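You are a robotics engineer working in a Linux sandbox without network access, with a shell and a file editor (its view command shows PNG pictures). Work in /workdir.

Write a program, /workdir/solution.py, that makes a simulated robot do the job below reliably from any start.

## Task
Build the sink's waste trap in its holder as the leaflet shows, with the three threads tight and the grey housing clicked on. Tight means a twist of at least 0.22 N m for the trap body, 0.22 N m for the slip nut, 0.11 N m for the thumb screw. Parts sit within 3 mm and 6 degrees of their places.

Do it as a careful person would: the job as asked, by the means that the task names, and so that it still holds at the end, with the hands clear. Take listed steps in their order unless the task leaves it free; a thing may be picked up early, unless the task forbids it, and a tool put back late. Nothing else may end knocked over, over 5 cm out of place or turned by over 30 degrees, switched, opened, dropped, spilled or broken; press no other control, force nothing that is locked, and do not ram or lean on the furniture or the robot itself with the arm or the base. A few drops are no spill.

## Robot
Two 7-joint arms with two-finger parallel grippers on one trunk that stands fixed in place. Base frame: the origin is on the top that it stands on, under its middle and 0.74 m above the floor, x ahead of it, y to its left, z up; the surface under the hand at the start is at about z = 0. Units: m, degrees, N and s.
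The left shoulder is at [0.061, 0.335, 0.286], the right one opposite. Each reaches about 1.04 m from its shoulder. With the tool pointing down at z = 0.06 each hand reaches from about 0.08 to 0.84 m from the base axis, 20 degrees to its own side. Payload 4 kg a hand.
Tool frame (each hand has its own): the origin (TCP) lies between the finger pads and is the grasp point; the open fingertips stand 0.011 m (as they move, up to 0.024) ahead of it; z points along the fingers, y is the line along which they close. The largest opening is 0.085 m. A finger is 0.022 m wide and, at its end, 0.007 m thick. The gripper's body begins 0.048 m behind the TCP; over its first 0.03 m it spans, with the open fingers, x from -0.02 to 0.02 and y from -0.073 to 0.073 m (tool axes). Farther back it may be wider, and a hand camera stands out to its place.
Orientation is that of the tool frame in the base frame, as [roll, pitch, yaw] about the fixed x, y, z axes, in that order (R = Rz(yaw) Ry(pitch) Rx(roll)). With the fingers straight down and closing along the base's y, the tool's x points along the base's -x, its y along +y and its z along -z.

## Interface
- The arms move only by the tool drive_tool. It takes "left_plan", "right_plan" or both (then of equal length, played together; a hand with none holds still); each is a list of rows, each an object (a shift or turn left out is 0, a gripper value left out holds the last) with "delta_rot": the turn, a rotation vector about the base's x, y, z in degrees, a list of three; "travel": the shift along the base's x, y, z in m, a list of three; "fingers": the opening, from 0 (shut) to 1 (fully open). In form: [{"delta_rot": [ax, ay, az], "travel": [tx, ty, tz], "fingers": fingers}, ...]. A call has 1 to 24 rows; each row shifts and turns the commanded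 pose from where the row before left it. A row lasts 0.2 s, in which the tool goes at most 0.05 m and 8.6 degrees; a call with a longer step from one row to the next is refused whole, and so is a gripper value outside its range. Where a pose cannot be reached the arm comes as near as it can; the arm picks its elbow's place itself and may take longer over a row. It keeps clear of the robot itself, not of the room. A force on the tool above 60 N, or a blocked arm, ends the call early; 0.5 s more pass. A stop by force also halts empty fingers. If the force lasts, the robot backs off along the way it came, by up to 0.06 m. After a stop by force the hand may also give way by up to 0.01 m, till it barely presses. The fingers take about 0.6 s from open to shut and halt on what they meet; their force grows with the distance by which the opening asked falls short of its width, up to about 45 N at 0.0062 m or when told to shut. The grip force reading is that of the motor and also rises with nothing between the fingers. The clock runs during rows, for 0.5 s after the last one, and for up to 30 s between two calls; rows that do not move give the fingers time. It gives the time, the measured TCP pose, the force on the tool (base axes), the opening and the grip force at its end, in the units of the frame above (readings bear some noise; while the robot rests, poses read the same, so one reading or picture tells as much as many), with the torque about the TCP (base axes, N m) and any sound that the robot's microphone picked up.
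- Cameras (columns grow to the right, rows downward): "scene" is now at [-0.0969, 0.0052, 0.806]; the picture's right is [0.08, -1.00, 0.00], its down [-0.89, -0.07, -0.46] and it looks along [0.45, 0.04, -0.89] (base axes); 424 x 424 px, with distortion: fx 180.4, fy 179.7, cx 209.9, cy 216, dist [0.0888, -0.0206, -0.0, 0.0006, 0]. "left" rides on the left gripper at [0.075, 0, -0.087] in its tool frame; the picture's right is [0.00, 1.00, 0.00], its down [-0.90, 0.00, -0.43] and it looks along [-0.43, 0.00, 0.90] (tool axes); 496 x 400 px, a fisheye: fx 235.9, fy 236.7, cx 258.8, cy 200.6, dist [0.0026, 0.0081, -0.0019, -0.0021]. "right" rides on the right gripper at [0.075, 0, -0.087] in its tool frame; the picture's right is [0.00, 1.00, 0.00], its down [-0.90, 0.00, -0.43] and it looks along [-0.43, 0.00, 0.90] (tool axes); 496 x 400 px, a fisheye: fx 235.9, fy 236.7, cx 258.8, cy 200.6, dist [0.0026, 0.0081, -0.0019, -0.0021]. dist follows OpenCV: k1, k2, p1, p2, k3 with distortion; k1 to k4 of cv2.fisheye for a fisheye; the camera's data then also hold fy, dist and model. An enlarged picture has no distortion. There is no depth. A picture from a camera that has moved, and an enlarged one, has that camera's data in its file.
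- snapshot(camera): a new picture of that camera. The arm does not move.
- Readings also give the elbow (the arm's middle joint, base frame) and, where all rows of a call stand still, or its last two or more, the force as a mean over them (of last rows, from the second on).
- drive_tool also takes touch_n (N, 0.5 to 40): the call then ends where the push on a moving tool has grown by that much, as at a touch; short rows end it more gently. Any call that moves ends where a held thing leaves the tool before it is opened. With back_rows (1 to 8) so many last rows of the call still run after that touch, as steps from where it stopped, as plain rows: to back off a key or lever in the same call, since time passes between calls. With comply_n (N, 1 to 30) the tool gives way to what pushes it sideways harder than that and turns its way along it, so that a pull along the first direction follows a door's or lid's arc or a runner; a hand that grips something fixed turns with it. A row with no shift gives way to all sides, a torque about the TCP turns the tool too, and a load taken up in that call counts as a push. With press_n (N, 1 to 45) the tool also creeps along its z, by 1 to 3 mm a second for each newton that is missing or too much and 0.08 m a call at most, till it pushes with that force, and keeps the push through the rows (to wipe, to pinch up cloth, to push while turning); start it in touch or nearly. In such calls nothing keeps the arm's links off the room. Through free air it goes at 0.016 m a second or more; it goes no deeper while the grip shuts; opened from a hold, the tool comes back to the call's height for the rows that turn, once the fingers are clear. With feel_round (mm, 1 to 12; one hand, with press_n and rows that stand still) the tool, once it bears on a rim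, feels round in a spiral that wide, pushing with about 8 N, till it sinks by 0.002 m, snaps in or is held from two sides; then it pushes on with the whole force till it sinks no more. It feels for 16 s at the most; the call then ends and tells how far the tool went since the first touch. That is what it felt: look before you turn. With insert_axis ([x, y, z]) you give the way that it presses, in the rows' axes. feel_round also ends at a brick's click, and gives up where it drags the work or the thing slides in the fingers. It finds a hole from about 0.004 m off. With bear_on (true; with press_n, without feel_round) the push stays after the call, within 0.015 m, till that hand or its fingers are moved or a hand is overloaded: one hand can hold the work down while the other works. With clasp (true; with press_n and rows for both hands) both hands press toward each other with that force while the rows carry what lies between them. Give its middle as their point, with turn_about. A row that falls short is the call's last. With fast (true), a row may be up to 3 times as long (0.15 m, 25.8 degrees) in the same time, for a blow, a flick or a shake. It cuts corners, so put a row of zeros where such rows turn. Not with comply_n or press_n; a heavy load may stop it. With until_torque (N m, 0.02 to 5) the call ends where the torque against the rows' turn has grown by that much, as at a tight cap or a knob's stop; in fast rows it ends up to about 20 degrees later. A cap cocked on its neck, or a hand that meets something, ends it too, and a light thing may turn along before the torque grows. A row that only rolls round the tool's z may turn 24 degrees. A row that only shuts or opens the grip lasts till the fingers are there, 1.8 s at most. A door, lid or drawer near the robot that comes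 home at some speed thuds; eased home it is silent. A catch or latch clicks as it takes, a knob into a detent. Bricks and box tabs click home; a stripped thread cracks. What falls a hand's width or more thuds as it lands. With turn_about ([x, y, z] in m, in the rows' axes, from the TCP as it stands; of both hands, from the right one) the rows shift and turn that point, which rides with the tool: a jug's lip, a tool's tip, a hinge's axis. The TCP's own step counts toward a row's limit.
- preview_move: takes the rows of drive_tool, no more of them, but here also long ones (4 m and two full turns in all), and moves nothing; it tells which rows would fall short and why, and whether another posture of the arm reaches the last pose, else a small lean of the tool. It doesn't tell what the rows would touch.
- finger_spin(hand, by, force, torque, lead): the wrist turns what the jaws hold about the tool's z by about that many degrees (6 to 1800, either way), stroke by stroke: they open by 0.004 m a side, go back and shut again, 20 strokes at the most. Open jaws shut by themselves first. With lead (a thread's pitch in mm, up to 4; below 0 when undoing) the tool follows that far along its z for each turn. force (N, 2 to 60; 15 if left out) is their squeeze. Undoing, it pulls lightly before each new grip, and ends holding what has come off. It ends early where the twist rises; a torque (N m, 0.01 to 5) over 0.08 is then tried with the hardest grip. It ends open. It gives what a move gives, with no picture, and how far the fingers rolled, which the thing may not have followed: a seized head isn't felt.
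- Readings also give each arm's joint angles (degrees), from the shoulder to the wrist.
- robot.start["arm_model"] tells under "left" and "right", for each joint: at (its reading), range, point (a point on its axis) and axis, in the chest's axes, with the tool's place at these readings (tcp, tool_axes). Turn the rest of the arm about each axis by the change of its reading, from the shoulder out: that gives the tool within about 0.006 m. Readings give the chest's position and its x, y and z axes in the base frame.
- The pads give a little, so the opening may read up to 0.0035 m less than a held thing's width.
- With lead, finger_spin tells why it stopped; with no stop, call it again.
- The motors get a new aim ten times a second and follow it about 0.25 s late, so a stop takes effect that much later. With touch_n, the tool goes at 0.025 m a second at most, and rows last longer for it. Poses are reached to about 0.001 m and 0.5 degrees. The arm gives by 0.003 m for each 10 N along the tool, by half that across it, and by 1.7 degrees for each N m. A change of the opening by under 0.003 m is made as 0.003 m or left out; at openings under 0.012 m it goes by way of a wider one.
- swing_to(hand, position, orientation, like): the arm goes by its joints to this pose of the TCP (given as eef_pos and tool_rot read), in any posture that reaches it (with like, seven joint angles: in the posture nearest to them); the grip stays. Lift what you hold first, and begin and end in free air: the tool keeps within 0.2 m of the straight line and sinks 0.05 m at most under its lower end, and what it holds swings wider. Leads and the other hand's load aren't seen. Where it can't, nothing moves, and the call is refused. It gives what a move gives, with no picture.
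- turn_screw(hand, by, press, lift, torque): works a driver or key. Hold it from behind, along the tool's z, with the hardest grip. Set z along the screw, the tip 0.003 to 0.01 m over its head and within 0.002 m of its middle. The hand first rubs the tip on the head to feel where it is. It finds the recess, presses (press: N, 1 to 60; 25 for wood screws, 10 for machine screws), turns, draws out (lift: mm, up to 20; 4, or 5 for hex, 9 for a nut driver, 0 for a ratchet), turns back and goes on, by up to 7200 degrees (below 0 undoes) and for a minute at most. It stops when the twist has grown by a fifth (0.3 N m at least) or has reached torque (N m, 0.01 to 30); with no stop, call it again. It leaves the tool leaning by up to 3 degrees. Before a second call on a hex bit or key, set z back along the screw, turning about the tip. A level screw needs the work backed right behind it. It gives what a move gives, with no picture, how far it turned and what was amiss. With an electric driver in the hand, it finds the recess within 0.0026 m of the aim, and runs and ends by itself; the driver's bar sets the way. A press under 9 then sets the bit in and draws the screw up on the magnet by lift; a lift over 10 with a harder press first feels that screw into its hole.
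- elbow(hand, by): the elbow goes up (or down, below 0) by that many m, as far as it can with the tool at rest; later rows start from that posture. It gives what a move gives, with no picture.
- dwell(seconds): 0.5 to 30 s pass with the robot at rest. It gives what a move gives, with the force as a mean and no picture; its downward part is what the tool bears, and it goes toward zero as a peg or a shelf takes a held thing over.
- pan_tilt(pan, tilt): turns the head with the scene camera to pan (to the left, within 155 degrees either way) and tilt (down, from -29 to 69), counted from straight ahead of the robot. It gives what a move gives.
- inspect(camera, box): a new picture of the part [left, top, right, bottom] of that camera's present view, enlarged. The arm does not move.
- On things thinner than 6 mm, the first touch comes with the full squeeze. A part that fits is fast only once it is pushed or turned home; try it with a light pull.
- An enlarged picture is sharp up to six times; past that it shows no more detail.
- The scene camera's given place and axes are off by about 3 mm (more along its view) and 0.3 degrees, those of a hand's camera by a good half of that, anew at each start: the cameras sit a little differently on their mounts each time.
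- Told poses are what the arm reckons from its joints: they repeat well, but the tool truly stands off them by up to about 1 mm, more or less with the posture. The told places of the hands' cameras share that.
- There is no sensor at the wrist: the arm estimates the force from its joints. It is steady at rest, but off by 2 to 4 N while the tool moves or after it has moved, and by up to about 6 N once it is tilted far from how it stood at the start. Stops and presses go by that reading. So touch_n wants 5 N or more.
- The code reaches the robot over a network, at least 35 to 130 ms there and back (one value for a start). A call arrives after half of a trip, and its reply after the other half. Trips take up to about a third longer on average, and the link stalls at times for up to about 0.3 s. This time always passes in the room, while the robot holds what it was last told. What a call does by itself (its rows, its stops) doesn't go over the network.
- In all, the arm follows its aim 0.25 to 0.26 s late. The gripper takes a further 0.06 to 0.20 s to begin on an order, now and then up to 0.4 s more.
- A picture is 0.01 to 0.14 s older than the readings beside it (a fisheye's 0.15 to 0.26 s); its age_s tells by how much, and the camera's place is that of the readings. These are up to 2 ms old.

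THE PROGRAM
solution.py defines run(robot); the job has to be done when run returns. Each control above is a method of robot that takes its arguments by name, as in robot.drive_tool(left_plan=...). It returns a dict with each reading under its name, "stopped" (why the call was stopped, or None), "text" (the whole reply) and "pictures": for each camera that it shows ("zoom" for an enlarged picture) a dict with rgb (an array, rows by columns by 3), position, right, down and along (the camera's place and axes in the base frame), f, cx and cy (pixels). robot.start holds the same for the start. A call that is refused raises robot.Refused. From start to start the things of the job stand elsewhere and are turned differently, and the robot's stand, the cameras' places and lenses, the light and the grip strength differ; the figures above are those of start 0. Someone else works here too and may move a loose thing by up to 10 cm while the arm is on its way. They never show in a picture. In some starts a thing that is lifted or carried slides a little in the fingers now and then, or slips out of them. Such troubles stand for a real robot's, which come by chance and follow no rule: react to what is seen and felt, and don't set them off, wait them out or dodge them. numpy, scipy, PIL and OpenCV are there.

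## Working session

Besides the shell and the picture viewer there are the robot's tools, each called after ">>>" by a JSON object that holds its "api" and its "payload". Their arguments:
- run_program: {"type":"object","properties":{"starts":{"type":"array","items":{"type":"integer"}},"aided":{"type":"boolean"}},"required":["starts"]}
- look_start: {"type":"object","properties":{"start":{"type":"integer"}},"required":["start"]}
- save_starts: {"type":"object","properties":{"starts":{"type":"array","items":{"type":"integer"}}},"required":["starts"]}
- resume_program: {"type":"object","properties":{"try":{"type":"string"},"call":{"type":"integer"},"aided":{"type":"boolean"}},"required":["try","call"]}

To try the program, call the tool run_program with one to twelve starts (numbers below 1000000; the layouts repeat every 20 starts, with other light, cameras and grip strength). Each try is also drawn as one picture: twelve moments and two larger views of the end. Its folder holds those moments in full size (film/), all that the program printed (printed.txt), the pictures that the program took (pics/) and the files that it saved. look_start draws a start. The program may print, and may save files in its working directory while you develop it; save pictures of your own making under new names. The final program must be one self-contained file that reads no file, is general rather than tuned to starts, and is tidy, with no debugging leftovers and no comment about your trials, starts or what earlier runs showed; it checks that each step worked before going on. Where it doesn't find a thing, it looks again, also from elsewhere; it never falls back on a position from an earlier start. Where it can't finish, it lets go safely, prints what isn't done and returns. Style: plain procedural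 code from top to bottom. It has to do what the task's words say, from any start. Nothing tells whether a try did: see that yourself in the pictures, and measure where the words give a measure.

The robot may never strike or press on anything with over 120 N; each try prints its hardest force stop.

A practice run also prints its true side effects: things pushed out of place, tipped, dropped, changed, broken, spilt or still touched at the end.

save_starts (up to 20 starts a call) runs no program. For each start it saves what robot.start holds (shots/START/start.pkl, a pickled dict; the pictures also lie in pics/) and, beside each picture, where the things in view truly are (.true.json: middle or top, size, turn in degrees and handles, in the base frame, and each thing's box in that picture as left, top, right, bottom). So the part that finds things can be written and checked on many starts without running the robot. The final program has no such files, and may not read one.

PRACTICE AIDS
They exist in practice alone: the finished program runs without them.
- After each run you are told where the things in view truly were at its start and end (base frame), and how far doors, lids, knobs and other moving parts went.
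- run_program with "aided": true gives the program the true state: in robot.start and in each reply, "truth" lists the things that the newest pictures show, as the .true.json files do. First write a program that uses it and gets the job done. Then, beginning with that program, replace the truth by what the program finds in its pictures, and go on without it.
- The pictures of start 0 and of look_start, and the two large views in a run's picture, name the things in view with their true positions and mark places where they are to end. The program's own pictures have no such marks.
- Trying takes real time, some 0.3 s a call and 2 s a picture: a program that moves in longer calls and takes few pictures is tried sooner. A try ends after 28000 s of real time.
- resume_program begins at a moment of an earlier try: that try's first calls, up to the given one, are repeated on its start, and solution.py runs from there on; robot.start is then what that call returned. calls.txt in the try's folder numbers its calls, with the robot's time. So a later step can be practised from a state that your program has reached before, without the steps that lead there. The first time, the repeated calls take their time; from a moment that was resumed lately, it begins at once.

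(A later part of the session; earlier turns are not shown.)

```bash
cd /workdir/dev; cat p1.py p2.py
```

```text
"""Builds the waste trap in its holder, in the order of the leaflet.

Every part is a solid of revolution whose edges are fitted to the pictures: first in the
head camera, then from straight above in a hand camera, and again while it is held.
Lengths are in m and angles in degrees; the parts' profiles are in mm.
"""
import re
import warnings
from contextlib import suppress

import cv2
import numpy as np
from scipy import ndimage
from scipy.spatial.transform import Rotation

HANDS = ('left', 'right')
SIDE = {'left': 1, 'right': -1}
X, Y, Z = np.eye(3)
MM = 0.001

job = {}
warnings.filterwarnings('ignore', message='Gimbal lock')


class Setback(Exception):
    """A move or a step did not come off."""


# ---------------------------------------------------------------- poses

def first(option):
    return option[0]


def turn(axis, degrees=1.0):
    return Rotation.from_rotvec(np.asarray(axis, float) * degrees, degrees=True).as_matrix()


def unit(v):
    return v / (np.linalg.norm(v, axis=-1, keepdims=True) + 1e-12)


def norm(v):
    return float(np.linalg.norm(v))


def wrap(angle, period=360.0):
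    return (angle + period / 2) % period - period / 2


def heading(v):
    return float(np.degrees(np.arctan2(v[1], v[0])))


def angle_between(a, b):
    return float(np.degrees(np.arccos(np.clip(unit(a) @ unit(b), -1, 1))))


def frame(position=(0, 0, 0), axes=np.eye(3)):
    pose = np.eye(4)
    pose[:3, :3], pose[:3, 3] = axes, position
    return pose


def apply(pose, points):
    return np.asarray(points) @ pose[:3, :3].T + pose[:3, 3]


def shifted(pose, shift):
    return frame(pose[:3, 3] + shift, pose[:3, :3])


def inverse(pose):
    return frame(-pose[:3, :3].T @ pose[:3, 3], pose[:3, :3].T)


def aligning(a, b):
    """The smallest turn that takes direction a to direction b."""
    return turn(unit(np.cross(a, b)), angle_between(a, b))


def downward(yaw, pitch=0.0):
    """Tool axes with the fingers down, leaning by pitch to the camera's side."""
    return turn(Z, yaw) @ turn(Y, -pitch) @ np.diag([-1.0, 1.0, -1.0])


# ---------------------------------------------------------------- the robot's body

UPPER_ARM, FOREARM, WRIST = 0.4208, 0.3143, 0.3096
JOINT_LIMITS = np.array([168, 120, 168, 143, 168, 112, 166])
CAMERA_MOUNT = np.array([0.075, 0.0, -0.087])


def shoulder(hand):
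    return np.array([0.06, 0.33 * SIDE[hand], 0.2857])


def joint_signs(hand):
    s = SIDE[hand]
    return np.array([-s, 1, s, 1, s, 1, s])


def about_z(degrees):
    c, s = np.cos(np.radians(degrees)), np.sin(np.radians(degrees))
    return np.array([[c, -s, 0], [s, c, 0], [0, 0, 1]])


def about_y(degrees):
    c, s = np.cos(np.radians(degrees)), np.sin(np.radians(degrees))
    return np.array([[c, 0, s], [0, 1, 0], [-s, 0, c]])


def forward(hand, joints):
    """Elbow, wrist and tool pose at these joint angles."""
    a = joints * joint_signs(hand)
    upper = about_z(a[0]) @ about_y(a[1]) @ about_z(a[2])
    lower = upper @ about_y(a[3])
    axes = lower @ about_z(a[4]) @ about_y(a[5]) @ about_z(a[6] + 180)
    elbow = shoulder(hand) + UPPER_ARM * upper[:, 2]
    wrist = elbow + FOREARM * lower[:, 2]
    return elbow, wrist, frame(wrist + WRIST * axes[:, 2], axes)


def ball_joint(axes):
    """Both sets of z-y-z angles that give these axes."""
    sweep = heading(axes[:, 2])
    bend = angle_between(axes[:, 2], Z)
    roll = heading((about_y(-bend) @ about_z(-sweep) @ axes)[:, 0])
    return np.array([sweep, bend, roll]), wrap(np.array([sweep + 180, -bend, roll + 180]))


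def solve_arm(hand, pose, swivel=0.0, near=None):
    """Joint angles for a tool pose, the elbow swivelled from straight up; None if out of reach."""
    reach = pose[:3, 3] - WRIST * pose[:3, 2] - shoulder(hand)
    cosine = (reach @ reach - UPPER_ARM ** 2 - FOREARM ** 2) / (2 * UPPER_ARM * FOREARM)
    if not -1 < cosine < 0.96:
        return None
    bend = np.degrees(np.arccos(cosine))
    lead = heading([UPPER_ARM + FOREARM * cosine, FOREARM * np.sqrt(1 - cosine ** 2)])
    upper = about_z(heading(reach)) @ about_y(angle_between(reach, Z) - lead)
    if swivel:
        upper = turn(unit(reach), swivel) @ upper
    rest = (upper @ about_y(bend)).T @ pose[:3, :3] @ about_z(180)
    near = np.zeros(7) if near is None else near
    options = [np.r_[a, bend, ball_joint(rest)[0]] * joint_signs(hand) for a in ball_joint(upper)]
    options = [q for q in options if (np.abs(q) < JOINT_LIMITS).all()]
    weights = np.array([0.5, 1, 2, 1, 2, 1, 0.5])
    return min(options, key=lambda q: weights @ np.abs(q - near), default=None)


def tip_reach(width):
    """How far the fingertips stand ahead of the TCP at this opening."""
    return 0.011 + 0.93 * (np.sqrt(0.05715 ** 2 - (width / 2 - 0.005) ** 2) - 0.043)


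def gripper_balls(width):
    """The gripper with its cameras as balls (x, y, z, radius) in the tool's frame."""
    tip, half = tip_reach(width), width / 2
    balls = [(0, 0, -z, 0.039) for z in (0.125, 0.15, 0.175)]
    balls += [(0, y, -z, 0.021) for y in (-0.02, 0, 0.02) for z in (0.071, 0.09)]
    balls += [(0.082, 0, -0.099, 0.019), (0.055, 0, -0.112, 0.010)]
    balls += [(-0.040, y, -z, 0.016) for y in (-0.007, 0.007) for z in (0.094, 0.11)]
    balls += [(0.062, y, -0.15, 0.021) for y in (-0.028, 0, 0.028)]
    for s in (-1, 1):
        for x in (-0.0075, 0, 0.0075):
            balls += [(x, s * (half + 0.004), tip - 0.004, 0.004)]
        for x in (-0.0045, 0.0045):
            balls += [(x, s * (half + 0.007), tip - z, 0.007) for z in (0.013, 0.023, 0.033)]
        knuckle = np.array([0, s * (half + 0.021), tip - 0.052, 0.013])
        hinge = np.array([0, s * 0.058, -0.068 - 0.2 * width, 0.013])
        balls += [knuckle + (hinge - knuckle) * k for k in (0, 0.33, 0.67, 1)]
        balls += [(0, s * (half + 0.006), tip - 0.048, 0.010)]
    return np.array(balls, float)


def placed(pose, balls):
    return np.c_[apply(pose, balls[:, :3]), balls[:, 3]]


def rod(a, b, radius):
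    count = int(norm(np.subtract(b, a)) / (0.7 * radius)) + 2
    return np.c_[np.linspace(a, b, count), np.full(count, radius)]


def arm_balls(hand, joints):
    elbow, wrist, tool = forward(hand, joints)
    start = shoulder(hand) + 0.3 * (elbow - shoulder(hand))
    return np.vstack([rod(start, elbow, 0.062), rod(elbow, wrist, 0.055),
                      rod(wrist, apply(tool, [0, 0, -0.2]), 0.045)])


def fixed_posts():
    """The arms' bases and the head's pole as upright cylinders (x, y, radius, bottom, top)."""
    posts = [(0.06, y, 0.048, 0, 0.34) for y in (0.33, -0.33)]
    posts += [(0, 0, 0.052, 0, 0.046), (0, 0, 0.04, 0, 0.15)]
    posts += [(0.061, y, 0.015, 0.089, 0.108) for y in (-0.016, 0, 0.016)]
    posts += [(x, 0, 0.031, 0.089, 0.108) for x in (0.04, -0.05, -0.09)]
    posts += [(0.025 - 0.2 * z, 0, 0.036, z - 0.05, z + 0.05) for z in np.arange(0.16, 0.7, 0.1)]
    return np.array(posts + [(-0.11, 0, 0.07, 0.7, 0.92)])


def gap_to_posts(balls, posts):
    low, high = balls[:, :3].min(0) - 0.1, balls[:, :3].max(0) + 0.1
    reach = posts[:, 2:3]
    near = ((posts[:, :2] + reach > low[:2]) & (posts[:, :2] - reach < high[:2])).all(1)
    posts = posts[near & (posts[:, 4] > low[2])]
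    if not len(posts):
        return 0.04
    side = np.hypot(balls[:, :1] - posts[:, 0], balls[:, 1:2] - posts[:, 1]) - posts[:, 2]
    over = np.maximum(balls[:, 2:3] - posts[:, 4], posts[:, 3] - balls[:, 2:3])
    apart = np.hypot(np.maximum(side, 0), np.maximum(over, 0)) + np.minimum(np.maximum(side, over), 0)
    return float((apart - balls[:, 3:4]).min())


def gap_to_balls(a, b):
    return float((np.linalg.norm(a[:, None, :3] - b[:, :3], axis=2) - a[:, 3:4] - b[:, 3]).min())


def other(hand):
    return HANDS[hand == 'left']


def body_balls(hand):
    """One arm with its gripper as it stands."""
    return np.vstack([arm_balls(hand, joints_of(hand)),
                      placed(tool_of(hand), gripper_balls(width_of(hand)))])


def arm_gap(hand, joints, tool_balls, posts, idle):
    """The room that a posture leaves to the things, the table, the idle arm and its own upper arm."""
    arm = arm_balls(hand, joints)
    elbow, _, tool = forward(hand, joints)
    ends = placed(tool, tool_balls)
    own = SIDE[hand] * posts[:, 1] == 0.33
    bulky = np.vstack([arm, ends[tool_balls[:, 2] < -0.06]])
    return min(gap_to_posts(ends, posts), gap_to_posts(arm, posts[~own]) - 0.005,
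               gap_to_posts(arm[len(arm) // 2:], posts[own]) - 0.005,
               gap_to_balls(bulky, idle) - 0.02, (bulky[:, 2] - bulky[:, 3]).min(),
               gap_to_balls(ends, rod(shoulder(hand), elbow, 0.06)) - 0.005)


# ---------------------------------------------------------------- readings and moves

def act(name, **arguments):
    try:
        reply = getattr(job['robot'], name)(**arguments)
    except job['robot'].Refused as reason:
        raise Setback(f'{name} was refused: {reason}')
    job['now'] = {**job['now'], **reply}
    return reply


def tool_of(hand):
    now = job['now']
    axes = Rotation.from_euler('xyz', now[hand + '_tool_rot'], degrees=True).as_matrix()
    return frame(now[hand + '_eef_pos'], axes)


def joints_of(hand):
    return np.array(job['now'][hand + '_joint angles'], float)


def width_of(hand):
    return job['now'][hand + '_gripper_width']


def force_on(hand):
    return np.array(job['now'][hand + '_wrist_force'])


def drive(hand, rows, **options):
    return act('drive_tool', **{hand + '_plan': rows}, **options)


def move(hand, pose, step=0.03, rest=0, **options):
    """Goes to a pose in a straight line; gives the reason if it was stopped."""
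    now = tool_of(hand)
    shift = pose[:3, 3] - now[:3, 3]
    twist = Rotation.from_matrix(pose[:3, :3] @ now[:3, :3].T).as_rotvec(degrees=True)
    count = int(max(norm(shift) / step, norm(twist) / 7)) + 1
    rows = [{'travel': (shift / count).tolist(), 'delta_rot': (twist / count).tolist()}] * count
    rows += [{'travel': [0, 0, 0]}] * rest
    for k in range(0, len(rows), 24):
        stopped = drive(hand, rows[k:k + 24], **options)['stopped']
        if stopped:
            return stopped
    return None


def settle(hand, pose, within=0.35 * MM, step=0.02):
    """Goes to a pose in free air and corrects until the reading agrees."""
    free = force_on(hand)
    for _ in range(5):
        now = tool_of(hand)
        error = pose[:3, 3] - now[:3, 3]
        if norm(error * [1, 1, 0.5]) < within and norm(pose[:3, :3] - now[:3, :3]) < 0.01:
            return
        aim = shifted(pose, -0.3 * error) if norm(error) < 1.5 * MM else pose
        stopped = move(hand, aim, step, rest=3)
        if stopped:
            raise Setback(f'the hand was stopped: {stopped}')
        if norm(force_on(hand) - free) > 7 and norm(force_on(hand)) > norm(free):
            break
    if norm(pose[:3, 3] - tool_of(hand)[:3, 3]) > 3 * MM:
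        raise Setback('the hand did not get to its place')


def set_fingers(hand, width):
    drive(hand, [{'fingers': float(np.clip(width / 0.085, 0, 1))}])


def swing(hand, joints, pose=None):
    """Goes to a posture by the joints; gives whether the robot took the order."""
    pose = forward(hand, joints)[2] if pose is None else pose
    angles = Rotation.from_matrix(pose[:3, :3]).as_euler('xyz', degrees=True)
    try:
        reply = act('swing_to', hand=hand, position=pose[:3, 3].tolist(),
                    orientation=angles.tolist(), like=joints.tolist())
    except Setback:
        return False
    if reply['stopped']:
        raise Setback(f"the arm was stopped: {reply['stopped']}")
    return True

# ---------------------------------------------------------------- pictures

def view_of(picture, camera):
    """A picture with its camera's pose, corrected by what is known of the mount."""
    told = frame(picture['position'], np.array([picture[k] for k in ('right', 'down', 'along')], float).T)
    told[:3, :3] = Rotation.from_matrix(told[:3, :3]).as_matrix()
    return {'told': told, 'pose': told @ job['mount'][camera], 'camera': camera,
            'f': np.array([picture['f'], picture.get('fy', picture['f'])], float),
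            'middle': np.array([picture['cx'], picture['cy']], float),
            'model': picture.get('model'), 'dist': picture.get('dist'),
            'rgb': np.asarray(picture['rgb'], np.float32), 'boxes': ()}


def project(view, points):
    local = (points - view['pose'][:3, 3]) @ view['pose'][:3, :3]
    flat, depth, k = local[..., :2], local[..., 2:], view['dist']
    if view['model'] == 'fisheye':
        spread = np.linalg.norm(flat, axis=-1, keepdims=True) + 1e-12
        a = np.arctan2(spread, depth)
        flat = flat / spread * a * (1 + k[0] * a ** 2 + k[1] * a ** 4 + k[2] * a ** 6 + k[3] * a ** 8)
    else:
        flat = flat / np.maximum(depth, 1e-3)
        if k is not None:
            r2 = np.minimum((flat ** 2).sum(-1, keepdims=True), 3.0)
            flat = flat * (1 + k[0] * r2 + k[1] * r2 ** 2)
    return view['middle'] + view['f'] * flat


def in_picture(view, pixels, margin=2):
    height, width = view['rgb'].shape[:2]
    return ((pixels >= margin) & (pixels < (width - 1 - margin, height - 1 - margin))).all(-1)


def sample(image, pixels):
    flat = pixels.reshape(-1, 2).astype(np.float32)
    padded = np.resize(flat, (len(flat) // 1000 + 1, 1000, 2))
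    values = cv2.remap(image, padded, None, cv2.INTER_LINEAR, borderMode=cv2.BORDER_REPLICATE)
    return values.reshape(-1, *image.shape[2:])[:len(flat)].reshape(*pixels.shape[:-1], *image.shape[2:])


def pixels_per_mm(view, point):
    return view['f'][0] * MM / max(0.02, (point - view['pose'][:3, 3]) @ view['pose'][:3, 2])


def snapshot(camera):
    return view_of(act('snapshot', camera=camera)['pictures'][camera], camera)


def enlarge(camera, points, wide=None):
    """An enlarged picture that holds these points."""
    if wide is None:
        wide = job['lens'][camera]
        wide = dict(wide, pose=tool_of(camera) @ wide['on_tool'] @ job['mount'][camera])
    pixels = project(wide, np.asarray(points))
    size = np.array(wide['rgb'].shape[1::-1])
    half = min(max(np.ptp(pixels, axis=0).max() / 2, size[0] / 12), size.min() / 2 - 1)
    middle = np.clip((pixels.min(0) + pixels.max(0)) / 2, half, size - 1 - half)
    box = [int(round(v)) for v in (*(middle - half), *(middle + half))]
    return view_of(act('inspect', camera=camera, box=box)['pictures']['zoom'], camera)


def around(point, radius):
    return np.asarray(point) + radius * np.vstack([np.eye(3), -np.eye(3)])


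# ---------------------------------------------------------------- edges of the parts

def solid(profile, faint=(), pose=np.eye(4)):
    """A solid of revolution from its (radius, height) corners, counter-clockwise, in mm."""
    corners = np.array(profile, float)
    cells = np.zeros((int(corners[:, 1].max() * 5) + 4, int(corners[:, 0].max() * 5) + 4), np.uint8)
    cv2.fillPoly(cells, [np.round(corners * 5).astype(np.int32)], 1, offset=(0, 1))
    cells = cv2.erode(cells, cv2.getStructuringElement(cv2.MORPH_CROSS, (5, 5)))
    rims = [c * MM for i, c in enumerate(corners) if i not in faint and c[0] > 0]
    return {'corners': corners * MM, 'cells': cells.astype(bool), 'rims': rims, 'pose': pose}


def within_solid(body, points):
    column = (np.hypot(points[..., 0], points[..., 1]) * 5000 + 0.5).astype(int)
    row = (points[..., 2] * 5000 + 1.5).astype(int)
    rows, columns = body['cells'].shape
    return body['cells'][np.clip(row, 0, rows - 1), np.minimum(column, columns - 1)]


def ring_points(radius, height, count):
    a = np.arange(count) * 2 * np.pi / count
    return (np.c_[radius * np.cos(a), radius * np.sin(a), np.full(count, height)],
            np.c_[-np.sin(a), np.cos(a), np.zeros(count)])


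def line_points(a, b, spacing):
    count = int(norm(b - a) / spacing) + 1
    share = (np.arange(count)[:, None] + 0.5) / count
    return a + share * (b - a), np.tile(unit(b - a), (count, 1))


def solid_edges(body, eye, spacing):
    """Points and directions along a solid's rims and along its outline as seen from eye."""
    rims, heights = body['rims'], body['corners'][:, 1]
    if heights.max() < 7 * MM and abs(unit(eye)[2]) < 0.35:
        # A ring that is seen edge-on shows the rims of its faces.
        rims = body['corners'][[heights.argmin(), heights.argmax()]]
    edges = [ring_points(r, z, int(2 * np.pi * r / spacing) + 6) for r, z in rims]
    for (r0, z0), (r1, z1) in zip(body['corners'], np.roll(body['corners'], -1, 0)):
        if z1 - z0 < 2 * MM or min(r0, r1) == 0:
            continue
        cosine = (r0 + (r0 - r1) / (z1 - z0) * (z0 - eye[2])) / (norm(eye[:2]) + 1e-9)
        if abs(cosine) < 0.95:
            for side in (-1, 1):
                out = about_z(heading(eye) + side * np.degrees(np.arccos(cosine)))[:, 0]
                edges.append(line_points(r0 * out + z0 * Z, r1 * out + z1 * Z, spacing / 1.5))
    return edges


def finger_boxes(hand):
    """The fingers as boxes (pose, half sizes) that hide things from the cameras."""
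    tool, half = tool_of(hand), width_of(hand) / 2
    tip = tip_reach(2 * half)
    boxes = [((0, s * (half + 0.007), tip - 0.022), (0.0112, 0.0072, 0.02)) for s in (-1, 1)]
    boxes += [((0, s * (half + 0.014), tip - 0.06), (0.014, 0.015, 0.018)) for s in (-1, 1)]
    boxes += [((0, 0, -0.07), (0.022, 0.05, 0.022))]
    return [(tool @ frame(middle), np.array(size)) for middle, size in boxes]


def within_things(points, things):
    inside = np.zeros(points.shape[:-1], bool)
    for name, pose in things:
        for body in SOLIDS[name]:
            inside |= within_solid(body, apply(inverse(pose @ body['pose']), points))
    return inside


def unhidden(points, eye, things, boxes):
    """Which points can be seen from eye past these (name, pose) things and boxes."""
    steps = np.r_[0.6:6:0.6, 6:110:1.5] * MM
    seen = ~within_things(points[:, None] + unit(eye - points)[:, None] * steps[:, None], things).any(1)
    for pose, size in boxes:
        start, end = apply(inverse(pose), points), apply(inverse(pose), eye)
        way = end - start + 1e-9
        near, far = (-size - start) / way, (size - start) / way
        enter, leave = np.minimum(near, far).max(1), np.maximum(near, far).min(1)
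        seen &= ~((enter < leave) & (leave > 0) & (enter < 1))
    return seen


def visible_edges(view, name, pose, others=(), spacing=1.5 * MM):
    """The part's edges that the view shows, as points and directions in the part's frame."""
    eye = view['pose'][:3, 3]
    points, ways = [], []
    for body in SOLIDS[name]:
        for p, w in solid_edges(body, apply(inverse(pose @ body['pose']), eye), spacing):
            points.append(apply(body['pose'], p))
            ways.append(w @ body['pose'][:3, :3].T)
    for a, b in STRAIGHT_EDGES.get(name, ()):
        p, w = line_points(a, b, spacing)
        points.append(p)
        ways.append(w)
    points, ways = np.vstack(points), np.vstack(ways)
    world = apply(pose, points)
    seen = in_picture(view, project(view, world))
    seen[seen] = unhidden(world[seen], eye, [(name, pose), *others], view['boxes'])
    return points[seen], ways[seen]


def edge_normals(view, pose, points, ways):
    pixels = project(view, apply(pose, points))
    along = unit(project(view, apply(pose, points + 0.1 * MM * ways)) - pixels)
    return pixels, np.c_[-along[:, 1], along[:, 0]]


def gradients(view, blur):
    """Products of the picture's colour gradients, in units of their usual size."""
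    blur = round(max(blur, 0.8) * 3) / 3
    if blur not in view:
        image = cv2.GaussianBlur(np.sqrt(view['rgb'] + 8), (0, 0), blur)
        gx, gy = cv2.Scharr(image, cv2.CV_32F, 1, 0), cv2.Scharr(image, cv2.CV_32F, 0, 1)
        products = np.dstack([(gx * gx).sum(2), (gx * gy).sum(2), (gy * gy).sum(2)])
        usual = np.percentile(products[::3, ::3, 0] + products[::3, ::3, 2], 40)
        view[blur] = products / np.float32(usual + (0.35 / blur) ** 2)
    return view[blur]


def edge_strength(products, pixels, normals):
    """How much more the picture changes across the given edges than along them."""
    xx, xy, yy = np.moveaxis(sample(products, pixels), -1, 0)
    nx, ny = normals[..., 0], normals[..., 1]
    across = np.maximum(xx * nx * nx + 2 * xy * nx * ny + yy * ny * ny, 0)
    return np.maximum(np.sqrt(across) - 1.5 * np.sqrt(np.maximum(xx + yy - across, 0)), 0)


def edge_match(view, name, pose, shifts, blur, others=(), spacing=3 * MM):
    """How well the part's edges match the picture at each of these shifts, from 0 to 1."""
    points, ways = visible_edges(view, name, pose, others, spacing)
    if len(points) < 12:
        return np.zeros(len(shifts))
    normals = edge_normals(view, pose, points, ways)[1]
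    products = gradients(view, blur * pixels_per_mm(view, pose[:3, 3]))
    pixels = project(view, apply(pose, points) + shifts[:, None])
    strength = edge_strength(products, pixels, normals) * in_picture(view, pixels)
    return (strength / (strength + 5)).mean(1)


def best_shift(views, name, pose, shifts, others):
    scores = sum(edge_match(view, name, pose, shifts, 0.8, others) for view in views)
    return float(scores.max()), shifted(pose, shifts[scores.argmax()])


def lattice(across, along, reach, step):
    """Shifts along two directions, up to reach."""
    a, b = np.meshgrid(*[np.arange(-int(reach / step), int(reach / step) + 1) * step] * 2)
    inside = np.hypot(a, b) <= reach * 1.05
    return a[inside][:, None] * across + b[inside][:, None] * along


def edge_peaks(view, pixels, normals, span, scale):
    """Along each normal, the offsets in pixels at which the picture has an edge, with weights."""
    offsets = np.arange(-span, span + 0.1, 0.5)
    along = np.c_[normals[:, 1], -normals[:, 0]]
    products = gradients(view, 0.12 * scale)
    lines = pixels[:, None] + offsets[:, None] * normals[:, None]
    strength = np.mean([edge_strength(products, lines + s * scale * along[:, None], normals[:, None])
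                        for s in (-0.4, 0, 0.4)], 0) * in_picture(view, lines)
    before, here, after = strength[:, :-2], strength[:, 1:-1], strength[:, 2:]
    peak = (here > before) & (here >= after) & (here > 1.2)
    exact = offsets[1:-1] + 0.25 * (after - before) / np.maximum(2 * here - before - after, 1e-6)
    weights = peak * here ** 2 / (here ** 2 + 25)
    best = np.argsort(-weights, axis=1)[:, :8]
    return np.take_along_axis(exact * peak, best, 1), np.take_along_axis(weights, best, 1)


def nudged(pose, change, pivot):
    """A pose shifted by change[:3] and turned by change[3:] about pivot."""
    axes = turn(change[3:])
    return frame(pivot + axes @ (pose[:3, 3] - pivot) + change[:3], axes @ pose[:3, :3])


def solve_edges(rates, offsets, weights, widths):
    """The change of the unknowns that lays the edges on the peaks, from wide to narrow."""
    change, stiffness = np.zeros(rates.shape[1]), 0.5 * np.eye(rates.shape[1])
    for width in np.repeat(widths.T, 6, 0):
        miss = offsets - (rates @ change)[:, None]
        share = weights * np.exp(-0.5 * (miss / width[..., None]) ** 2)
        total = share.sum(1) + 1e-9
        trust = total / (total + 0.1) / width ** 2
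        aim = (share * offsets).sum(1) / total
        change = np.linalg.solve(rates.T @ (rates * trust[:, None]) + stiffness, rates.T @ (trust * aim))
    return change, total / (total + 0.1)


def edge_terms(view, pose, edges, freedoms, pivot, width):
    """For each edge point: how the freedoms move it, the picture's edges near it, and how far to heed them."""
    scale = pixels_per_mm(view, pivot)
    pixels, normals = edge_normals(view, pose, *edges)
    rates = np.array([((project(view, apply(nudged(pose, 0.1 * f, pivot), edges[0])) - pixels) * normals).sum(1) * 10
                      for f in freedoms]).T
    offsets, weights = edge_peaks(view, pixels, normals, max(3.0, (2.5 * width + 0.5) * scale), scale)
    widths = np.maximum(np.geomspace(width, max(width / 2.5, 0.18), 4) * scale, 0.6)
    return rates, offsets, weights, np.tile(widths, (len(pixels), 1))


def refine(views, name, pose, freedoms, others=(), slack=1.0):
    """Fits the pose to the edges along the given freedoms; gives the share that matched and the pose."""
    quality = 0.0
    for width in (slack, slack / 2.5, 0.25):
        edges = [visible_edges(view, name, pose, others) for view in views]
        if min(len(points) for points, _ in edges) < 20:
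            return 0.0, pose
        pivot = apply(pose, edges[0][0].mean(0) * Z)
        terms = [edge_terms(view, pose, seen, freedoms, pivot, width) for view, seen in zip(views, edges)]
        change, matched = solve_edges(*map(np.vstack, zip(*terms)))
        pose, quality = nudged(pose, change @ np.array(freedoms), pivot), float(matched.mean())
    return quality, pose


def slides(*directions):
    return [np.r_[d * MM, 0, 0, 0] for d in directions]


def tilts(*axes):
    return [np.r_[0, 0, 0, a * 2.0] for a in axes]
```

```bash
cd /workdir/dev; cat p6.py
```

```text
# ---------------------------------------------------------------- looking closely

# The share of a thing's edges that a close-up must show for it to count as seen.
LEAST_FIT = {'holder': 0.6, 'block': 0.4, 'cup': 0.5, 'seal': 0.62, 'tube': 0.52, 'body': 0.42, 'pipe': 0.56,
             'washer': 0.65, 'nut': 0.5, 'housing': 0.6, 'gasket': 0.62, 'strainer': 0.62, 'screw': 0.48}
CLOSE_HEIGHTS = (0.24, 0.3, 0.38, 0.45)


def good_fit(name, quality):
    return quality > LEAST_FIT[name] - 0.015 * job['setbacks']


def close_up(hand, *things, margin=8 * MM):
    """An enlarged picture of these (name, pose) things from a hand camera."""
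    balls = np.vstack([part_balls(name, pose) for name, pose in things])
    view = enlarge(hand, (balls[:, None, :3] + around(0, 5 * MM + margin)).reshape(-1, 3))
    view['tones'] = tones(cv2.GaussianBlur(view['rgb'], (0, 0), 1.0)) - job['lens'][hand]['table']
    view['boxes'] = finger_boxes(hand)
    return view


def close_up_from_aside(hand, *things, margin):
    """The same picture from a hand's width to one side, if there is room; the hand then comes back."""
    here = tool_of(hand)
    for side in (0.06, -0.06):
        aside = shifted(here, side * here[:3, 1] + 0.01 * Z)
        room, _ = posture(hand, [here, aside], tool_balls(hand), obstacles(), joints_of(hand))
        if room > 8 * MM and not move(hand, aside, 0.015, rest=3):
            view = close_up(hand, *things, margin=margin)
            move(hand, here, 0.015, rest=3)
            return [view]
    return []


def neighbours(name, pose):
    """The other things that may hide some of a part."""
    held = [(grip['name'], tool_of(hand) @ grip['held']) for hand, grip in job['load'].items()]
    return [(n, p) for n, p in [*job['poses'].items(), *held]
            if n not in (name, 'holder') and norm((middle_of(n, p) - middle_of(name, pose))[:2]) < 0.09]


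def turned_to_outlet(view, pose, others):
    """A standing body's pose, turned about its axis to where the view shows the most of an outlet."""
    def evidence(option):
        hiding = [('body', option), *others]
        count = len(visible_edges(view, 'outlet', option, hiding, 3 * MM)[0])
        return count * (edge_match(view, 'outlet', option, np.zeros((1, 3)), 0.8, hiding)[0] - 0.25)

    return max((pose @ frame(axes=about_z(spin)) for spin in range(0, 360, 3)), key=evidence)


def best_fit(views, name, starts, shifts, freedoms, others=(), possible=lambda pose: True):
    """Searches from these poses over these shifts and refines; gives the share that matched and the pose."""
    def refined(start, slack):
        quality, pose = refine(views, name, start, freedoms(name, start), others, slack)
        return quality if possible(pose) and has_colour(views[0], name, pose, others) else 0.0, pose

    rough = sorted((best_shift(views, name, start, shifts, others) for start in starts), key=first)
    best = max((refined(pose, slack) for _, pose in rough[-4 - len(starts) // 5:] for slack in (1.5, 0.6)), key=first)
    if name == 'body' and name not in held_names() and attitude_of(best[1]) != 90:
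        turned = refined(turned_to_outlet(views[0], best[1], others), 1.5)
        best = turned if turned[0] > best[0] - 0.05 else best
    for change in np.vstack([step * np.array(freedoms(name, best[1])) for step in (2, -2)]):
        best = max(best, refined(nudged(best[1], change, middle_of(name, best[1])), 0.8), key=first)
    return best


def all_freedoms(name, pose):
    return slides(X, Y, Z) + tilts(*pose[:3, :2 + (name in YAWS)].T)


def buried(name, pose, others):
    """Whether a part in this pose would lie in the table or in other things."""
    corners = SOLIDS[name][0]['corners']
    profile = np.vstack([line_points(a, b, 3 * MM)[0] for a, b in zip(corners, np.roll(corners, -1, 0))])
    points = apply(pose, np.vstack([ring_points(radius, height, 16)[0] for radius, height in profile]))
    inside = within_things(points, [*others, ('holder', job['poses']['holder'])]).mean()
    return points[:, 2].min() < -2.5 * MM or inside > (0.2 if name in RINGS else 0.07)


def in_plain_sight(view, name, pose, others):
    return len(visible_edges(view, name, pose, others)[0]) > 0.5 * len(visible_edges(view, name, pose)[0])


def has_colour(view, name, pose, others=()):
    """Whether a ring shows its colour at this pose; the other parts shine too much for such a test."""
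    if name not in RINGS:
        return True
    points = apply(pose, skin_points(view, name, pose))
    points = points[unhidden(points, view['pose'][:3, 3], others, view['boxes'])]
    return len(points) > 3 and sample(likeness(view, COLOURS[name]), project(view, points)).mean() > 0.08


def contrast(view, name, pose):
    """How much more a part shows its colour within its outline than around it."""
    mask, here = likeness(view, COLOURS[name]), np.zeros((1, 3))
    return colour_match(view, name, pose, here)[0] - share_around(view, mask, name, pose, here)[0]


def marks_match(view, name, pose):
    """How plainly the view shows the marks of a lying tube's upper end."""
    points, ways = map(np.vstack, zip(*[line_points(a, b, MM) for a, b in END_MARKS[name]]))
    products = gradients(view, 0.3 * pixels_per_mm(view, pose[:3, 3]))
    strength = np.array([edge_strength(products, *edge_normals(view, pose, points + slip * MM * Z, ways))
                         for slip in np.arange(-2, 2.1, 0.5)])
    return (strength / (strength + 5)).mean(1).max()


def right_way_round(view, name, pose):
    if name not in END_MARKS or attitude_of(pose) != 90:
        return pose
    twin = nudged(pose, np.r_[0, 0, 0, 180 * Z], middle_of(name, pose))
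    return max(pose, twin, key=lambda option: marks_match(view, name, option))


def accept(view, name, quality, pose, expected):
    """Takes a fit as the thing's place if it is good enough; if not, the place where it was expected is in doubt."""
    if name == 'screw' and contrast(view, name, pose) > 0.42:
        # The screw mirrors the table, so its edges may be faint.
        quality += 0.15
    elif name in ('nut', 'housing') and attitude_of(pose) == 90:
        # From the side these show few of their rims.
        quality += 0.3 * (contrast(view, name, pose) - 0.3)
    if not good_fit(name, quality):
        job['doubts'].append((name, expected))
        raise Setback(f'the {name} is not where it was seen')
    job['poses'][name] = pose
    job['unproven'].discard(name)
    return pose


def possible_rest(views, name, others):
    """A test of whether a loose part can lie in a given pose and be seen there."""
    return lambda pose: not buried(name, pose, others) and any(in_plain_sight(v, name, pose, others) for v in views)


def look_at(hand, name):
    """Measures a loose thing from near by; if it is not where it was, its place is forgotten."""
    pose = job['poses'].pop(name)
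    middle = job['last_seen'][name] = middle_of(name, pose)
    spins = (-20, -10, 0, 10, 20) if name in YAWS or attitude_of(pose) == 90 else (0,)
    if name == 'nut' and attitude_of(pose) == 90:
        # From straight above, its two ends may have been mixed up.
        spins += (170, 180, 190)
    starts = [nudged(pose, np.r_[0, 0, 0, spin * Z], middle) for spin in spins]
    view, others = close_up(hand, (name, pose), margin=0.016), neighbours(name, pose)
    fit = best_fit([view], name, starts, lattice(X, Y, 0.014, 1.4 * MM), resting_freedoms, others)
    if name in job['handled'] and not good_fit(name, fit[0]):
        # What has been dropped may lean otherwise than it seemed to.
        shifts, possible = lattice(X, Y, 8 * MM, 1.4 * MM), possible_rest([view], name, others)
        quality, free = best_fit([view], name, starts, shifts, all_freedoms, others, possible)
        fit = quality - 0.04, free
    return accept(view, name, *fit, middle)


def fallen_fit(views, name, spot, floors, others):
    """The pose of a part that rests on one of these floors near a spot, or leans on something there."""
    def fit(starts, shifts, freedoms=all_freedoms):
        return best_fit(views, name, starts, shifts, freedoms, others, possible_rest(views, name, others))

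    resting = [shifted(attitude, [*spot[:2], floor]) for attitude in attitudes(name) for floor in floors]
    best = fit(resting, lattice(X, Y, 0.026, 1.4 * MM))
    for _ in range(3):
        if name in job['handled'] and best[0] < LEAST_FIT[name] + 0.15:
            changes = job['chance'].normal([0, 0, 3 * MM, 0, 0, 0], [0, 0, 6 * MM, 9, 9, 9], (30, 6))
            starts = [nudged(best[1], change, middle_of(name, best[1])) for change in changes]
            best = max(best, fit(starts, lattice(X, Y, 8 * MM, MM)), key=first)
    return best


def study(name, pose, floors=(0,)):
    """Looks from two sides at what may be a thing in about this pose, to tell whether it is that and how it lies."""
    middle, views = middle_of(name, pose), []
    with suppress(Setback):
        for back in (0, 0.08):
            hand = look_from_above(middle, np.array(CLOSE_HEIGHTS) + floors[0], back)
            views += [close_up(hand, (name, pose), margin=0.028)] if hand else []
    if views:
        job['poses'].pop(name, None)
        quality, pose = fallen_fit(views, name, middle, floors, neighbours(name, pose))
        with suppress(Setback):
            accept(views[0], name, quality, right_way_round(views[0], name, pose), middle)


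def follow_up(name, view):
    """Studies what a top view shows of a missing thing: the find in it, or else its best faint likenesses."""
    if name == 'holder':
        return
    if name in job['poses']:
        study(name, job['poses'][name])
    if view and name in missing():
        for score, _, pose in sorted(sightings(view, name, anywhere=True), key=first, reverse=True)[:2]:
            if score > 0.3 and name in missing():
                study(name, pose)


def search(name):
    """Looks for a thing where it was last seen, with the head, among what was taken for others, then elsewhere."""
    if name in job['last_seen']:
        follow_up(name, look_down(job['last_seen'][name]))
    if name in missing():
        follow_up(name, survey())
    if name not in RINGS:
        study_trap(name)
    for spot in LOOKOUTS[:2]:
        if name in missing():
            follow_up(name, look_down(spot))
    for suspect in sorted(job['unproven'] - {'holder', *RINGS}):
        if name in missing() and name not in RINGS and suspect in job['poses']:
            place = middle_of(suspect, job['poses'][suspect])
            study(suspect, job['poses'][suspect])
            if suspect in missing():
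                follow_up(name, look_down(place))
    for spot in LOOKOUTS[2:]:
        if name in missing():
            follow_up(name, look_down(spot))


def left_at_trap(name):
    return name in STEPS and name in job['last_seen'] and near_axis(job['last_seen'][name], 0.06)


def study_trap(name):
    """Looks whether a part that was lost at the trap lies on it askew."""
    if name in missing() and left_at_trap(name):
        meets = step_of(name)['meets']
        study(name, on_axis(meets), meets - np.array([0, 0.01, 0.02]))


def look_where_left(name):
    """Looks whether a lost part is on the trap or in the block, if it was last seen there."""
    place = job['last_seen'][name]
    if left_at_trap(name):
        with suppress(Setback):
            look_in_trap(stand_over_trap(name), name)
        if name in RINGS:
            study_trap(name)
    elif name == 'screw' and 'block' in job['poses'] and norm((place - job['poses']['block'][:3, 3])[:2]) < 0.04:
        hand = look_from_above(place, CLOSE_HEIGHTS)
        if hand:
            job['poses'][name] = frame(job['poses']['block'][:3, 3] + SCREW_IN_BLOCK * Z)
            look_at(hand, name)


def locate(name):
    if name not in missing():
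        return
    if name in job['last_seen']:
        with suppress(Setback):
            look_where_left(name)
    if name in missing():
        search(name)
    if name in missing():
        job['doubts'].clear()
        job['handled'].add(name)
        raise Setback(f'the {name} is nowhere to be seen')
    job['clutter'] = clutter_in(job['overview'])


def fit_held(view, grip):
    """Measures how a part sits in the fingers, where it may have slid or turned."""
    name, tool = grip['name'], tool_of(grip['hand'])
    pose, (x, y, z) = tool @ grip['held'], tool[:3, :3].T
    freedoms = all_freedoms(name, pose)
    shifts, turns = lattice(x, z, 0.014, 1.2 * MM), [tip * y for tip in (0, -7, 7, -15, 15, -25, 25)]
    if name in RINGS:
        shifts = lattice(x, y, 3 * MM, 0.75 * MM)
        turns = [droop * x + tip * y for droop in range(-32, 33, 8) for tip in (-10, 0, 10)]
    elif name == 'screw' and angle_between(pose[:3, 3] - view['pose'][:3, 3], -pose[:3, 2]) < 20:
        # Seen end-on, the small head tells neither its tilt nor its distance.
        freedoms, shifts, turns = slides(X, Y), lattice(X, Y, 8 * MM, 1.2 * MM), turns[:1]
    pads = apply(tool, (tip_reach(grip['width']) - (2 if name in RINGS else 8) * MM) * Z)
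    starts = [nudged(pose, np.r_[0, 0, 0, twist], pads) for twist in turns]
    near = max((refine([view], name, pose, freedoms, (), slack) for slack in (1.5, 0.6)), key=first)
    far = best_fit([view], name, starts, shifts, lambda *_: freedoms)
    quality, pose = far if far[0] > near[0] + 0.03 else near
    if not good_fit(name, quality + 0.04):
        raise Setback(f'the {name} cannot be made out in the fingers')
    grip['held'] = inverse(tool) @ pose
    return pose


def solve_mount(seen):
    """The camera's offset on its mount and the holder's place that agree best with these views of it."""
    rows, values = [np.eye(8)[:6] / np.array([2.5 * MM] * 3 + [0.005] * 3)[:, None]], [np.zeros(6)]
    for told, point in seen:
        axes, ray = told[:3, :3], unit(told[:3, :3] @ point)
        weight = (np.eye(3) - 0.75 * np.outer(ray, ray)) / (0.2 * MM)
        rows.append(weight @ np.c_[axes, axes @ np.cross(np.eye(3), point).T, -X, -Y])
        values.append(weight @ (height_of('holder') * Z - apply(told, point)))
    best = np.linalg.lstsq(np.vstack(rows), np.concatenate(values), rcond=None)[0]
    return frame(best[:3], turn(np.degrees(best[3:6]))), best[6:]


def calibrate(hand):
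    """Finds how a hand's camera really sits, by looking at the holder from several sides."""
    holder, seen = job['poses']['holder'], []
    for yaw, height in ((-120, 0.17), (-120, 0.08), (0, 0.08), (0, 0.17), (120, 0.17), (120, 0.08)):
        tools = [frame(holder[:3, 3] + (height + lift) * Z, downward(yaw + spin))
                 for lift in (0, 0.04) for spin in (0, 30, -30)]
        if visit([hand], tools):
            view = close_up(hand, ('holder', frame(holder[:3, 3])), margin=0)
            starts = [holder @ frame(axes=about_z(spin)) for spin in (-6, 0, 6)]
            quality, pose = best_fit([view], 'holder', starts, lattice(X, Y, 0.014, 1.4 * MM),
                                     lambda *_: slides(X, Y, Z) + tilts(Z), neighbours('holder', holder))
            if good_fit('holder', quality):
                seen.append((view['told'], apply(inverse(view['pose']) @ pose, height_of('holder') * Z)))
                holder = frame(pose[:3, 3] * [1, 1, 0], pose[:3, :3])
    if len(seen) < 3:
        raise Setback('the holder cannot be made out from near by')
    job['mount'][hand], place = solve_mount(seen)
    return frame([*place, 0], holder[:3, :3])


def get_bearings():
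    """Finds everything, then measures the holder with both hands and corrects the head's view by it."""
    locate('holder')
    for spot in LOOKOUTS[:2]:
        if missing():
            look_down(spot)
    holders = [calibrate(hand) for hand in HANDS]
    shift = np.mean(holders, 0)[:3, 3] - job['poses']['holder'][:3, 3]
    eye = job['overview']['pose']
    for name, pose in job['poses'].items():
        if judged(job['overview'], name, pose)[0] > 0.56:
            job['poses'][name] = shifted(pose, shift)
    job['poses']['holder'] = frame(np.mean(holders, 0)[:3, 3], about_z(wrap(heading(holders[0][:3, 0]), 60)))
    job['mount']['scene'] = frame(shift @ job['head_axes'])
    job['overview'].update(pose=shifted(eye, shift), table=job['overview']['table'] + shift)
    job['clutter'] = job['bystanders'] = clutter_in(job['overview'])


# ---------------------------------------------------------------- taking and putting down

def creep(hand, pose, touch=8, step=5 * MM):
    """Goes slowly to a pose; gives how far short of it a touch stopped the hand."""
    stopped = move(hand, pose, step, touch_n=touch)
    if hand in job['load'] and not holding(hand):
        raise Setback(f"the {job['load'][hand]['name']} has slipped out")
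    return norm(pose[:3, 3] - tool_of(hand)[:3, 3]) if stopped else 0.0


def holding(hand):
    width = job['load'][hand]['width']
    return max(width - 5 * MM, 1.5 * MM) < width_of(hand) < width + 6 * MM


def reach_in(hand, tool):
    """Brings open fingers down around a part."""
    if creep(hand, backed(tool, 5 * MM), touch=10):
        raise Setback('something is in the way of the fingers')
    settle(hand, backed(tool, 4 * MM), 0.5 * MM)
    if creep(hand, tool, touch=7, step=2 * MM) > 2.5 * MM:
        raise Setback('something is under the fingertips')


def squeeze(grip):
    set_fingers(grip['hand'], max(grip['width'] - 0.01, 0))


def prepare_fingers(hand, width):
    """Sets the empty fingers, after rising clear of whatever lies between or beside them."""
    if gap_to_posts(placed(tool_of(hand), gripper_balls(width)), obstacles()) < 5 * MM:
        creep(hand, backed(tool_of(hand), 0.06), touch=15)
    set_fingers(hand, width)


def approach(grip):
    """Takes the open hand to a part, measures the part, and gives the tool's pose for the grip."""
    hand, name = grip['hand'], grip['name']
    planned = job['poses'][name] @ inverse(grip['held'])
    prepare_fingers(hand, opening_for(grip['width']))
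    travel(hand, grip['joints'], backed(planned))
    pose = look_in_trap(hand, name) if in_trap(name) and job['poses'][name][2, 2] > 0.99 else look_at(hand, name)
    if angle_between(pose[:3, 2], (planned @ grip['held'])[:3, 2]) > 45:
        raise Setback(f'the {name} lies otherwise than it seemed to')
    if attitude_of(pose) == 90:
        return pose @ inverse(grip['held'])
    options = [tool for tool, _ in grips_on(name, pose, heading(-planned[2, [2, 0]]))]
    return min(options, key=lambda tool: norm(tool[:3, :3] - planned[:3, :3]))


def pick_up(grip):
    hand, name = grip['hand'], grip['name']
    tool = approach(grip)
    job['handled'].add(name)
    reach_in(hand, tool)
    squeeze(grip)
    tool, pose = tool_of(hand), job['poses'].pop(name)
    if name in RINGS and attitude_of(pose) == 0:
        # The pinch levels the ring and draws it up against the outer finger.
        middle = apply(tool, tip_reach(grip['width']) * Z + (width_of(hand) / 2 - radius_of(name) - 0.3 * MM) * Y)
        pose = frame([*middle[:2], max(wall_point(name, pose, tool[:3, :3])[2], middle[2] - 2 * MM)])
    job['load'][hand] = dict(grip, held=inverse(tool) @ pose)
    if not holding(hand):
        raise Setback(f'the fingers did not get hold of the {name}')
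    lift_clear(hand)
    if not holding(hand):
        raise Setback(f'the {name} has slipped out')


def lift_clear(hand):
    """Lifts a held part out of whatever it may be in, and goes on along the way that the hand came."""
    grip = job['load'][hand]
    balls = part_balls(grip['name'], tool_of(hand) @ grip['held'])
    posts = obstacles()[len(fixed_posts()):]
    below = np.hypot(*(posts[:, :2] - balls[:, :2].mean(0)).T) < posts[:, 2] + 0.005
    rise = max(posts[below, 4].max(initial=0) + 6 * MM - (balls[:, 2] - balls[:, 3]).min(), 0)
    away = backed(tool_of(hand), max(0.02, 0.06 - rise))
    if move(hand, shifted(tool_of(hand), rise * Z), 0.008) or move(hand, shifted(away, rise * Z), 0.012, rest=2):
        raise Setback(f"the {grip['name']} could not be lifted")


def let_go(hand, rise=APPROACH):
    """Opens the fingers and backs off; the part is taken to stay where it was held."""
    grip = job['load'].pop(hand)
    pose = job['poses'][grip['name']] = tool_of(hand) @ grip['held']
    job['last_seen'][grip['name']] = pose[:3, 3]
    set_fingers(hand, opening_for(grip['width']))
    move(hand, backed(tool_of(hand), rise), 0.012, rest=3)


def stood_upright(pose, place):
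    return frame(place, aligning(pose[:3, 2], Z) @ pose[:3, :3])


def laid_down(name, pose, axis, middle):
    return on_table(name, aligning(pose[:3, 2], axis) @ pose[:3, :3], middle * [1, 1, 0])


def into_block(name, target):
    return name == 'screw' and attitude_of(target) == 0


def seat_in_block(hand):
    """Where the screw goes in the block; as the camera may look from low down, the block's height is fitted too."""
    pose = look_at(hand, 'block')
    seen = refine([close_up(hand, ('block', pose))], 'block from aside', pose, slides(X, Y, Z) + tilts(Z))[1]
    return (seen if norm((seen - pose)[:3, 3]) < 5 * MM else pose)[:3, 3] * [1, 1, 0] + SCREW_IN_BLOCK * Z


def hover(grip):
    """Takes a held part to over a place for it, anew if it has turned in the fingers; gives its pose there."""
    hand, name = grip['hand'], grip['name']
    for _ in range(3):
        near, planned = tool_of(hand)[:3, 3] * [1, 1, 0], grip['held']
        plans = (plan_put_down(grip, near, attitude) for attitude in (None, 90))
        room, target, joints = next((plan for plan in plans if plan[0] > 1.5 * MM), (0, None, None))
        if not room:
            raise Setback(f'there is no room to put the {name} down')
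        travel(hand, joints, shifted(target, (0.05 if into_block(name, target) else 0.04) * Z) @ inverse(planned))
        pose = fit_held(close_up(hand, (name, tool_of(hand) @ planned), margin=0.014), grip)
        if angle_between(planned[:3, 2], grip['held'][:3, 2]) < 6:
            break
    if attitude_of(target):
        return laid_down(name, pose, target[:3, 2], middle_of(name, target))
    return stood_upright(pose, seat_in_block(hand) if name == 'screw' else target[:3, 3])


def feel_for_hole(hand):
    drive(hand, [{}] * 3, press_n=8, feel_round=4, insert_axis=[0, 0, -1])


def fingertip_height(tool, width):
    balls = placed(tool, gripper_balls(width))
    return (balls[:, 2] - balls[:, 3]).min()


def touch_down(grip, target):
    """Lowers a held part until it bears on its place, or the fingertips do."""
    hand, tool, in_block = grip['hand'], target @ inverse(grip['held']), into_block(grip['name'], target)
    tool = shifted(tool, max(-fingertip_height(tool, grip['width']), 0) * Z)
    settle(hand, shifted(tool, (0.02 if in_block else 0.012) * Z), step=0.008)
    short = creep(hand, shifted(tool, -3 * MM * Z), touch=6, step=2 * MM)
    if in_block and short > 8 * MM:
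        feel_for_hole(hand)
        short = creep(hand, shifted(tool_of(hand), (tool[2, 3] - tool_of(hand)[2, 3] - 3 * MM) * Z), 6, 2 * MM)
    if short > ((13 if attitude_of(target) else 8) + job['setbacks']) * MM:
        raise Setback(f"something is in the way under the {grip['name']}")


def put_down(hand):
    """Puts a held part on a free spot of the table, or the screw in its block."""
    grip = job['load'][hand]
    name = grip['name']
    if name == 'screw':
        locate('block')
    target = hover(grip)
    touch_down(grip, target)
    let_go(hand)
    pose = job['poses'][name]
    if attitude_of(target) == 0:
        job['poses'][name] = stood_upright(pose, [*pose[:2, 3], target[2, 3]])
    else:
        axis = -Z if attitude_of(target) == 180 else pose[:3, 2] * [1, 1, 0]
        job['poses'][name] = laid_down(name, pose, axis, middle_of(name, pose))
    if attitude_of(target) == 90:
        study(name, job['poses'][name])
    else:
        look_at(hand, name)


def regrip(name):
    """Takes a part and puts it down in a better way; if it is boxed in, a neighbour is moved instead."""
    place = job['poses'][name][:3, 3]
    loose = {name, *(n for n in ORDER if n in job['poses'] and n not in RINGS and not in_trap(n))}
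    for distance, candidate in sorted((norm(job['poses'][n][:3, 3] - place), n) for n in loose):
        grip = plan_regrip(candidate, obstacles(candidate)) if distance < 0.15 else None
        if grip:
            pick_up(grip)
            return put_down(grip['hand'])
    study(name, job['poses'][name])
    trim_clutter(place)
    raise Setback(f'no hand can get at the {name}')


def fetch(name):
    """Gets a part into a hand, upright and held from above; gives the grip."""
    for _ in range(5):
        for hand, grip in list(job['load'].items()):
            if grip['name'] == name and suits_trap(grip, 2 * MM):
                return grip
            put_down(hand)
        locate(name)
        grips = direct_grips(name, job['poses'][name], obstacles(name, *(job['built'] if in_trap(name) else ())))
        grip = next((grip for room in (0.012, 5 * MM) for grip in grips if suits_trap(grip, room)), None)
        if grip:
            pick_up(grip)
        else:
            regrip(name)
    raise Setback(f'the {name} could not be taken from above')


def withdraw():
    """After a setback, takes the hands out of the work; a part that is still held stays in its hand."""
    for hand in sorted(HANDS, key=lambda h: h == job['steadying']):
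        tool = tool_of(hand)
        try:
            if hand in job['load'] and not holding(hand):
                grip = job['load'].pop(hand)
                job['last_seen'][grip['name']] = (tool @ grip['held'])[:3, 3]
                set_fingers(hand, opening_for(grip['width']))
            if hand in job['load']:
                if gap_to_posts(placed(tool, tool_balls(hand)), obstacles()) < 0.01 or tool[2, 3] < 0.1:
                    lift_clear(hand)
            elif hand == job['steadying']:
                release_housing()
            elif tool[2, 3] < 0.3:
                set_fingers(hand, min(width_of(hand) + 0.008 * (job['now'][hand + '_gripper_force'] > 5), 0.085))
                creep(hand, backed(tool, 0.06), touch=15)
        except Setback as trouble:
            print(f'While backing off: {trouble}.')
```

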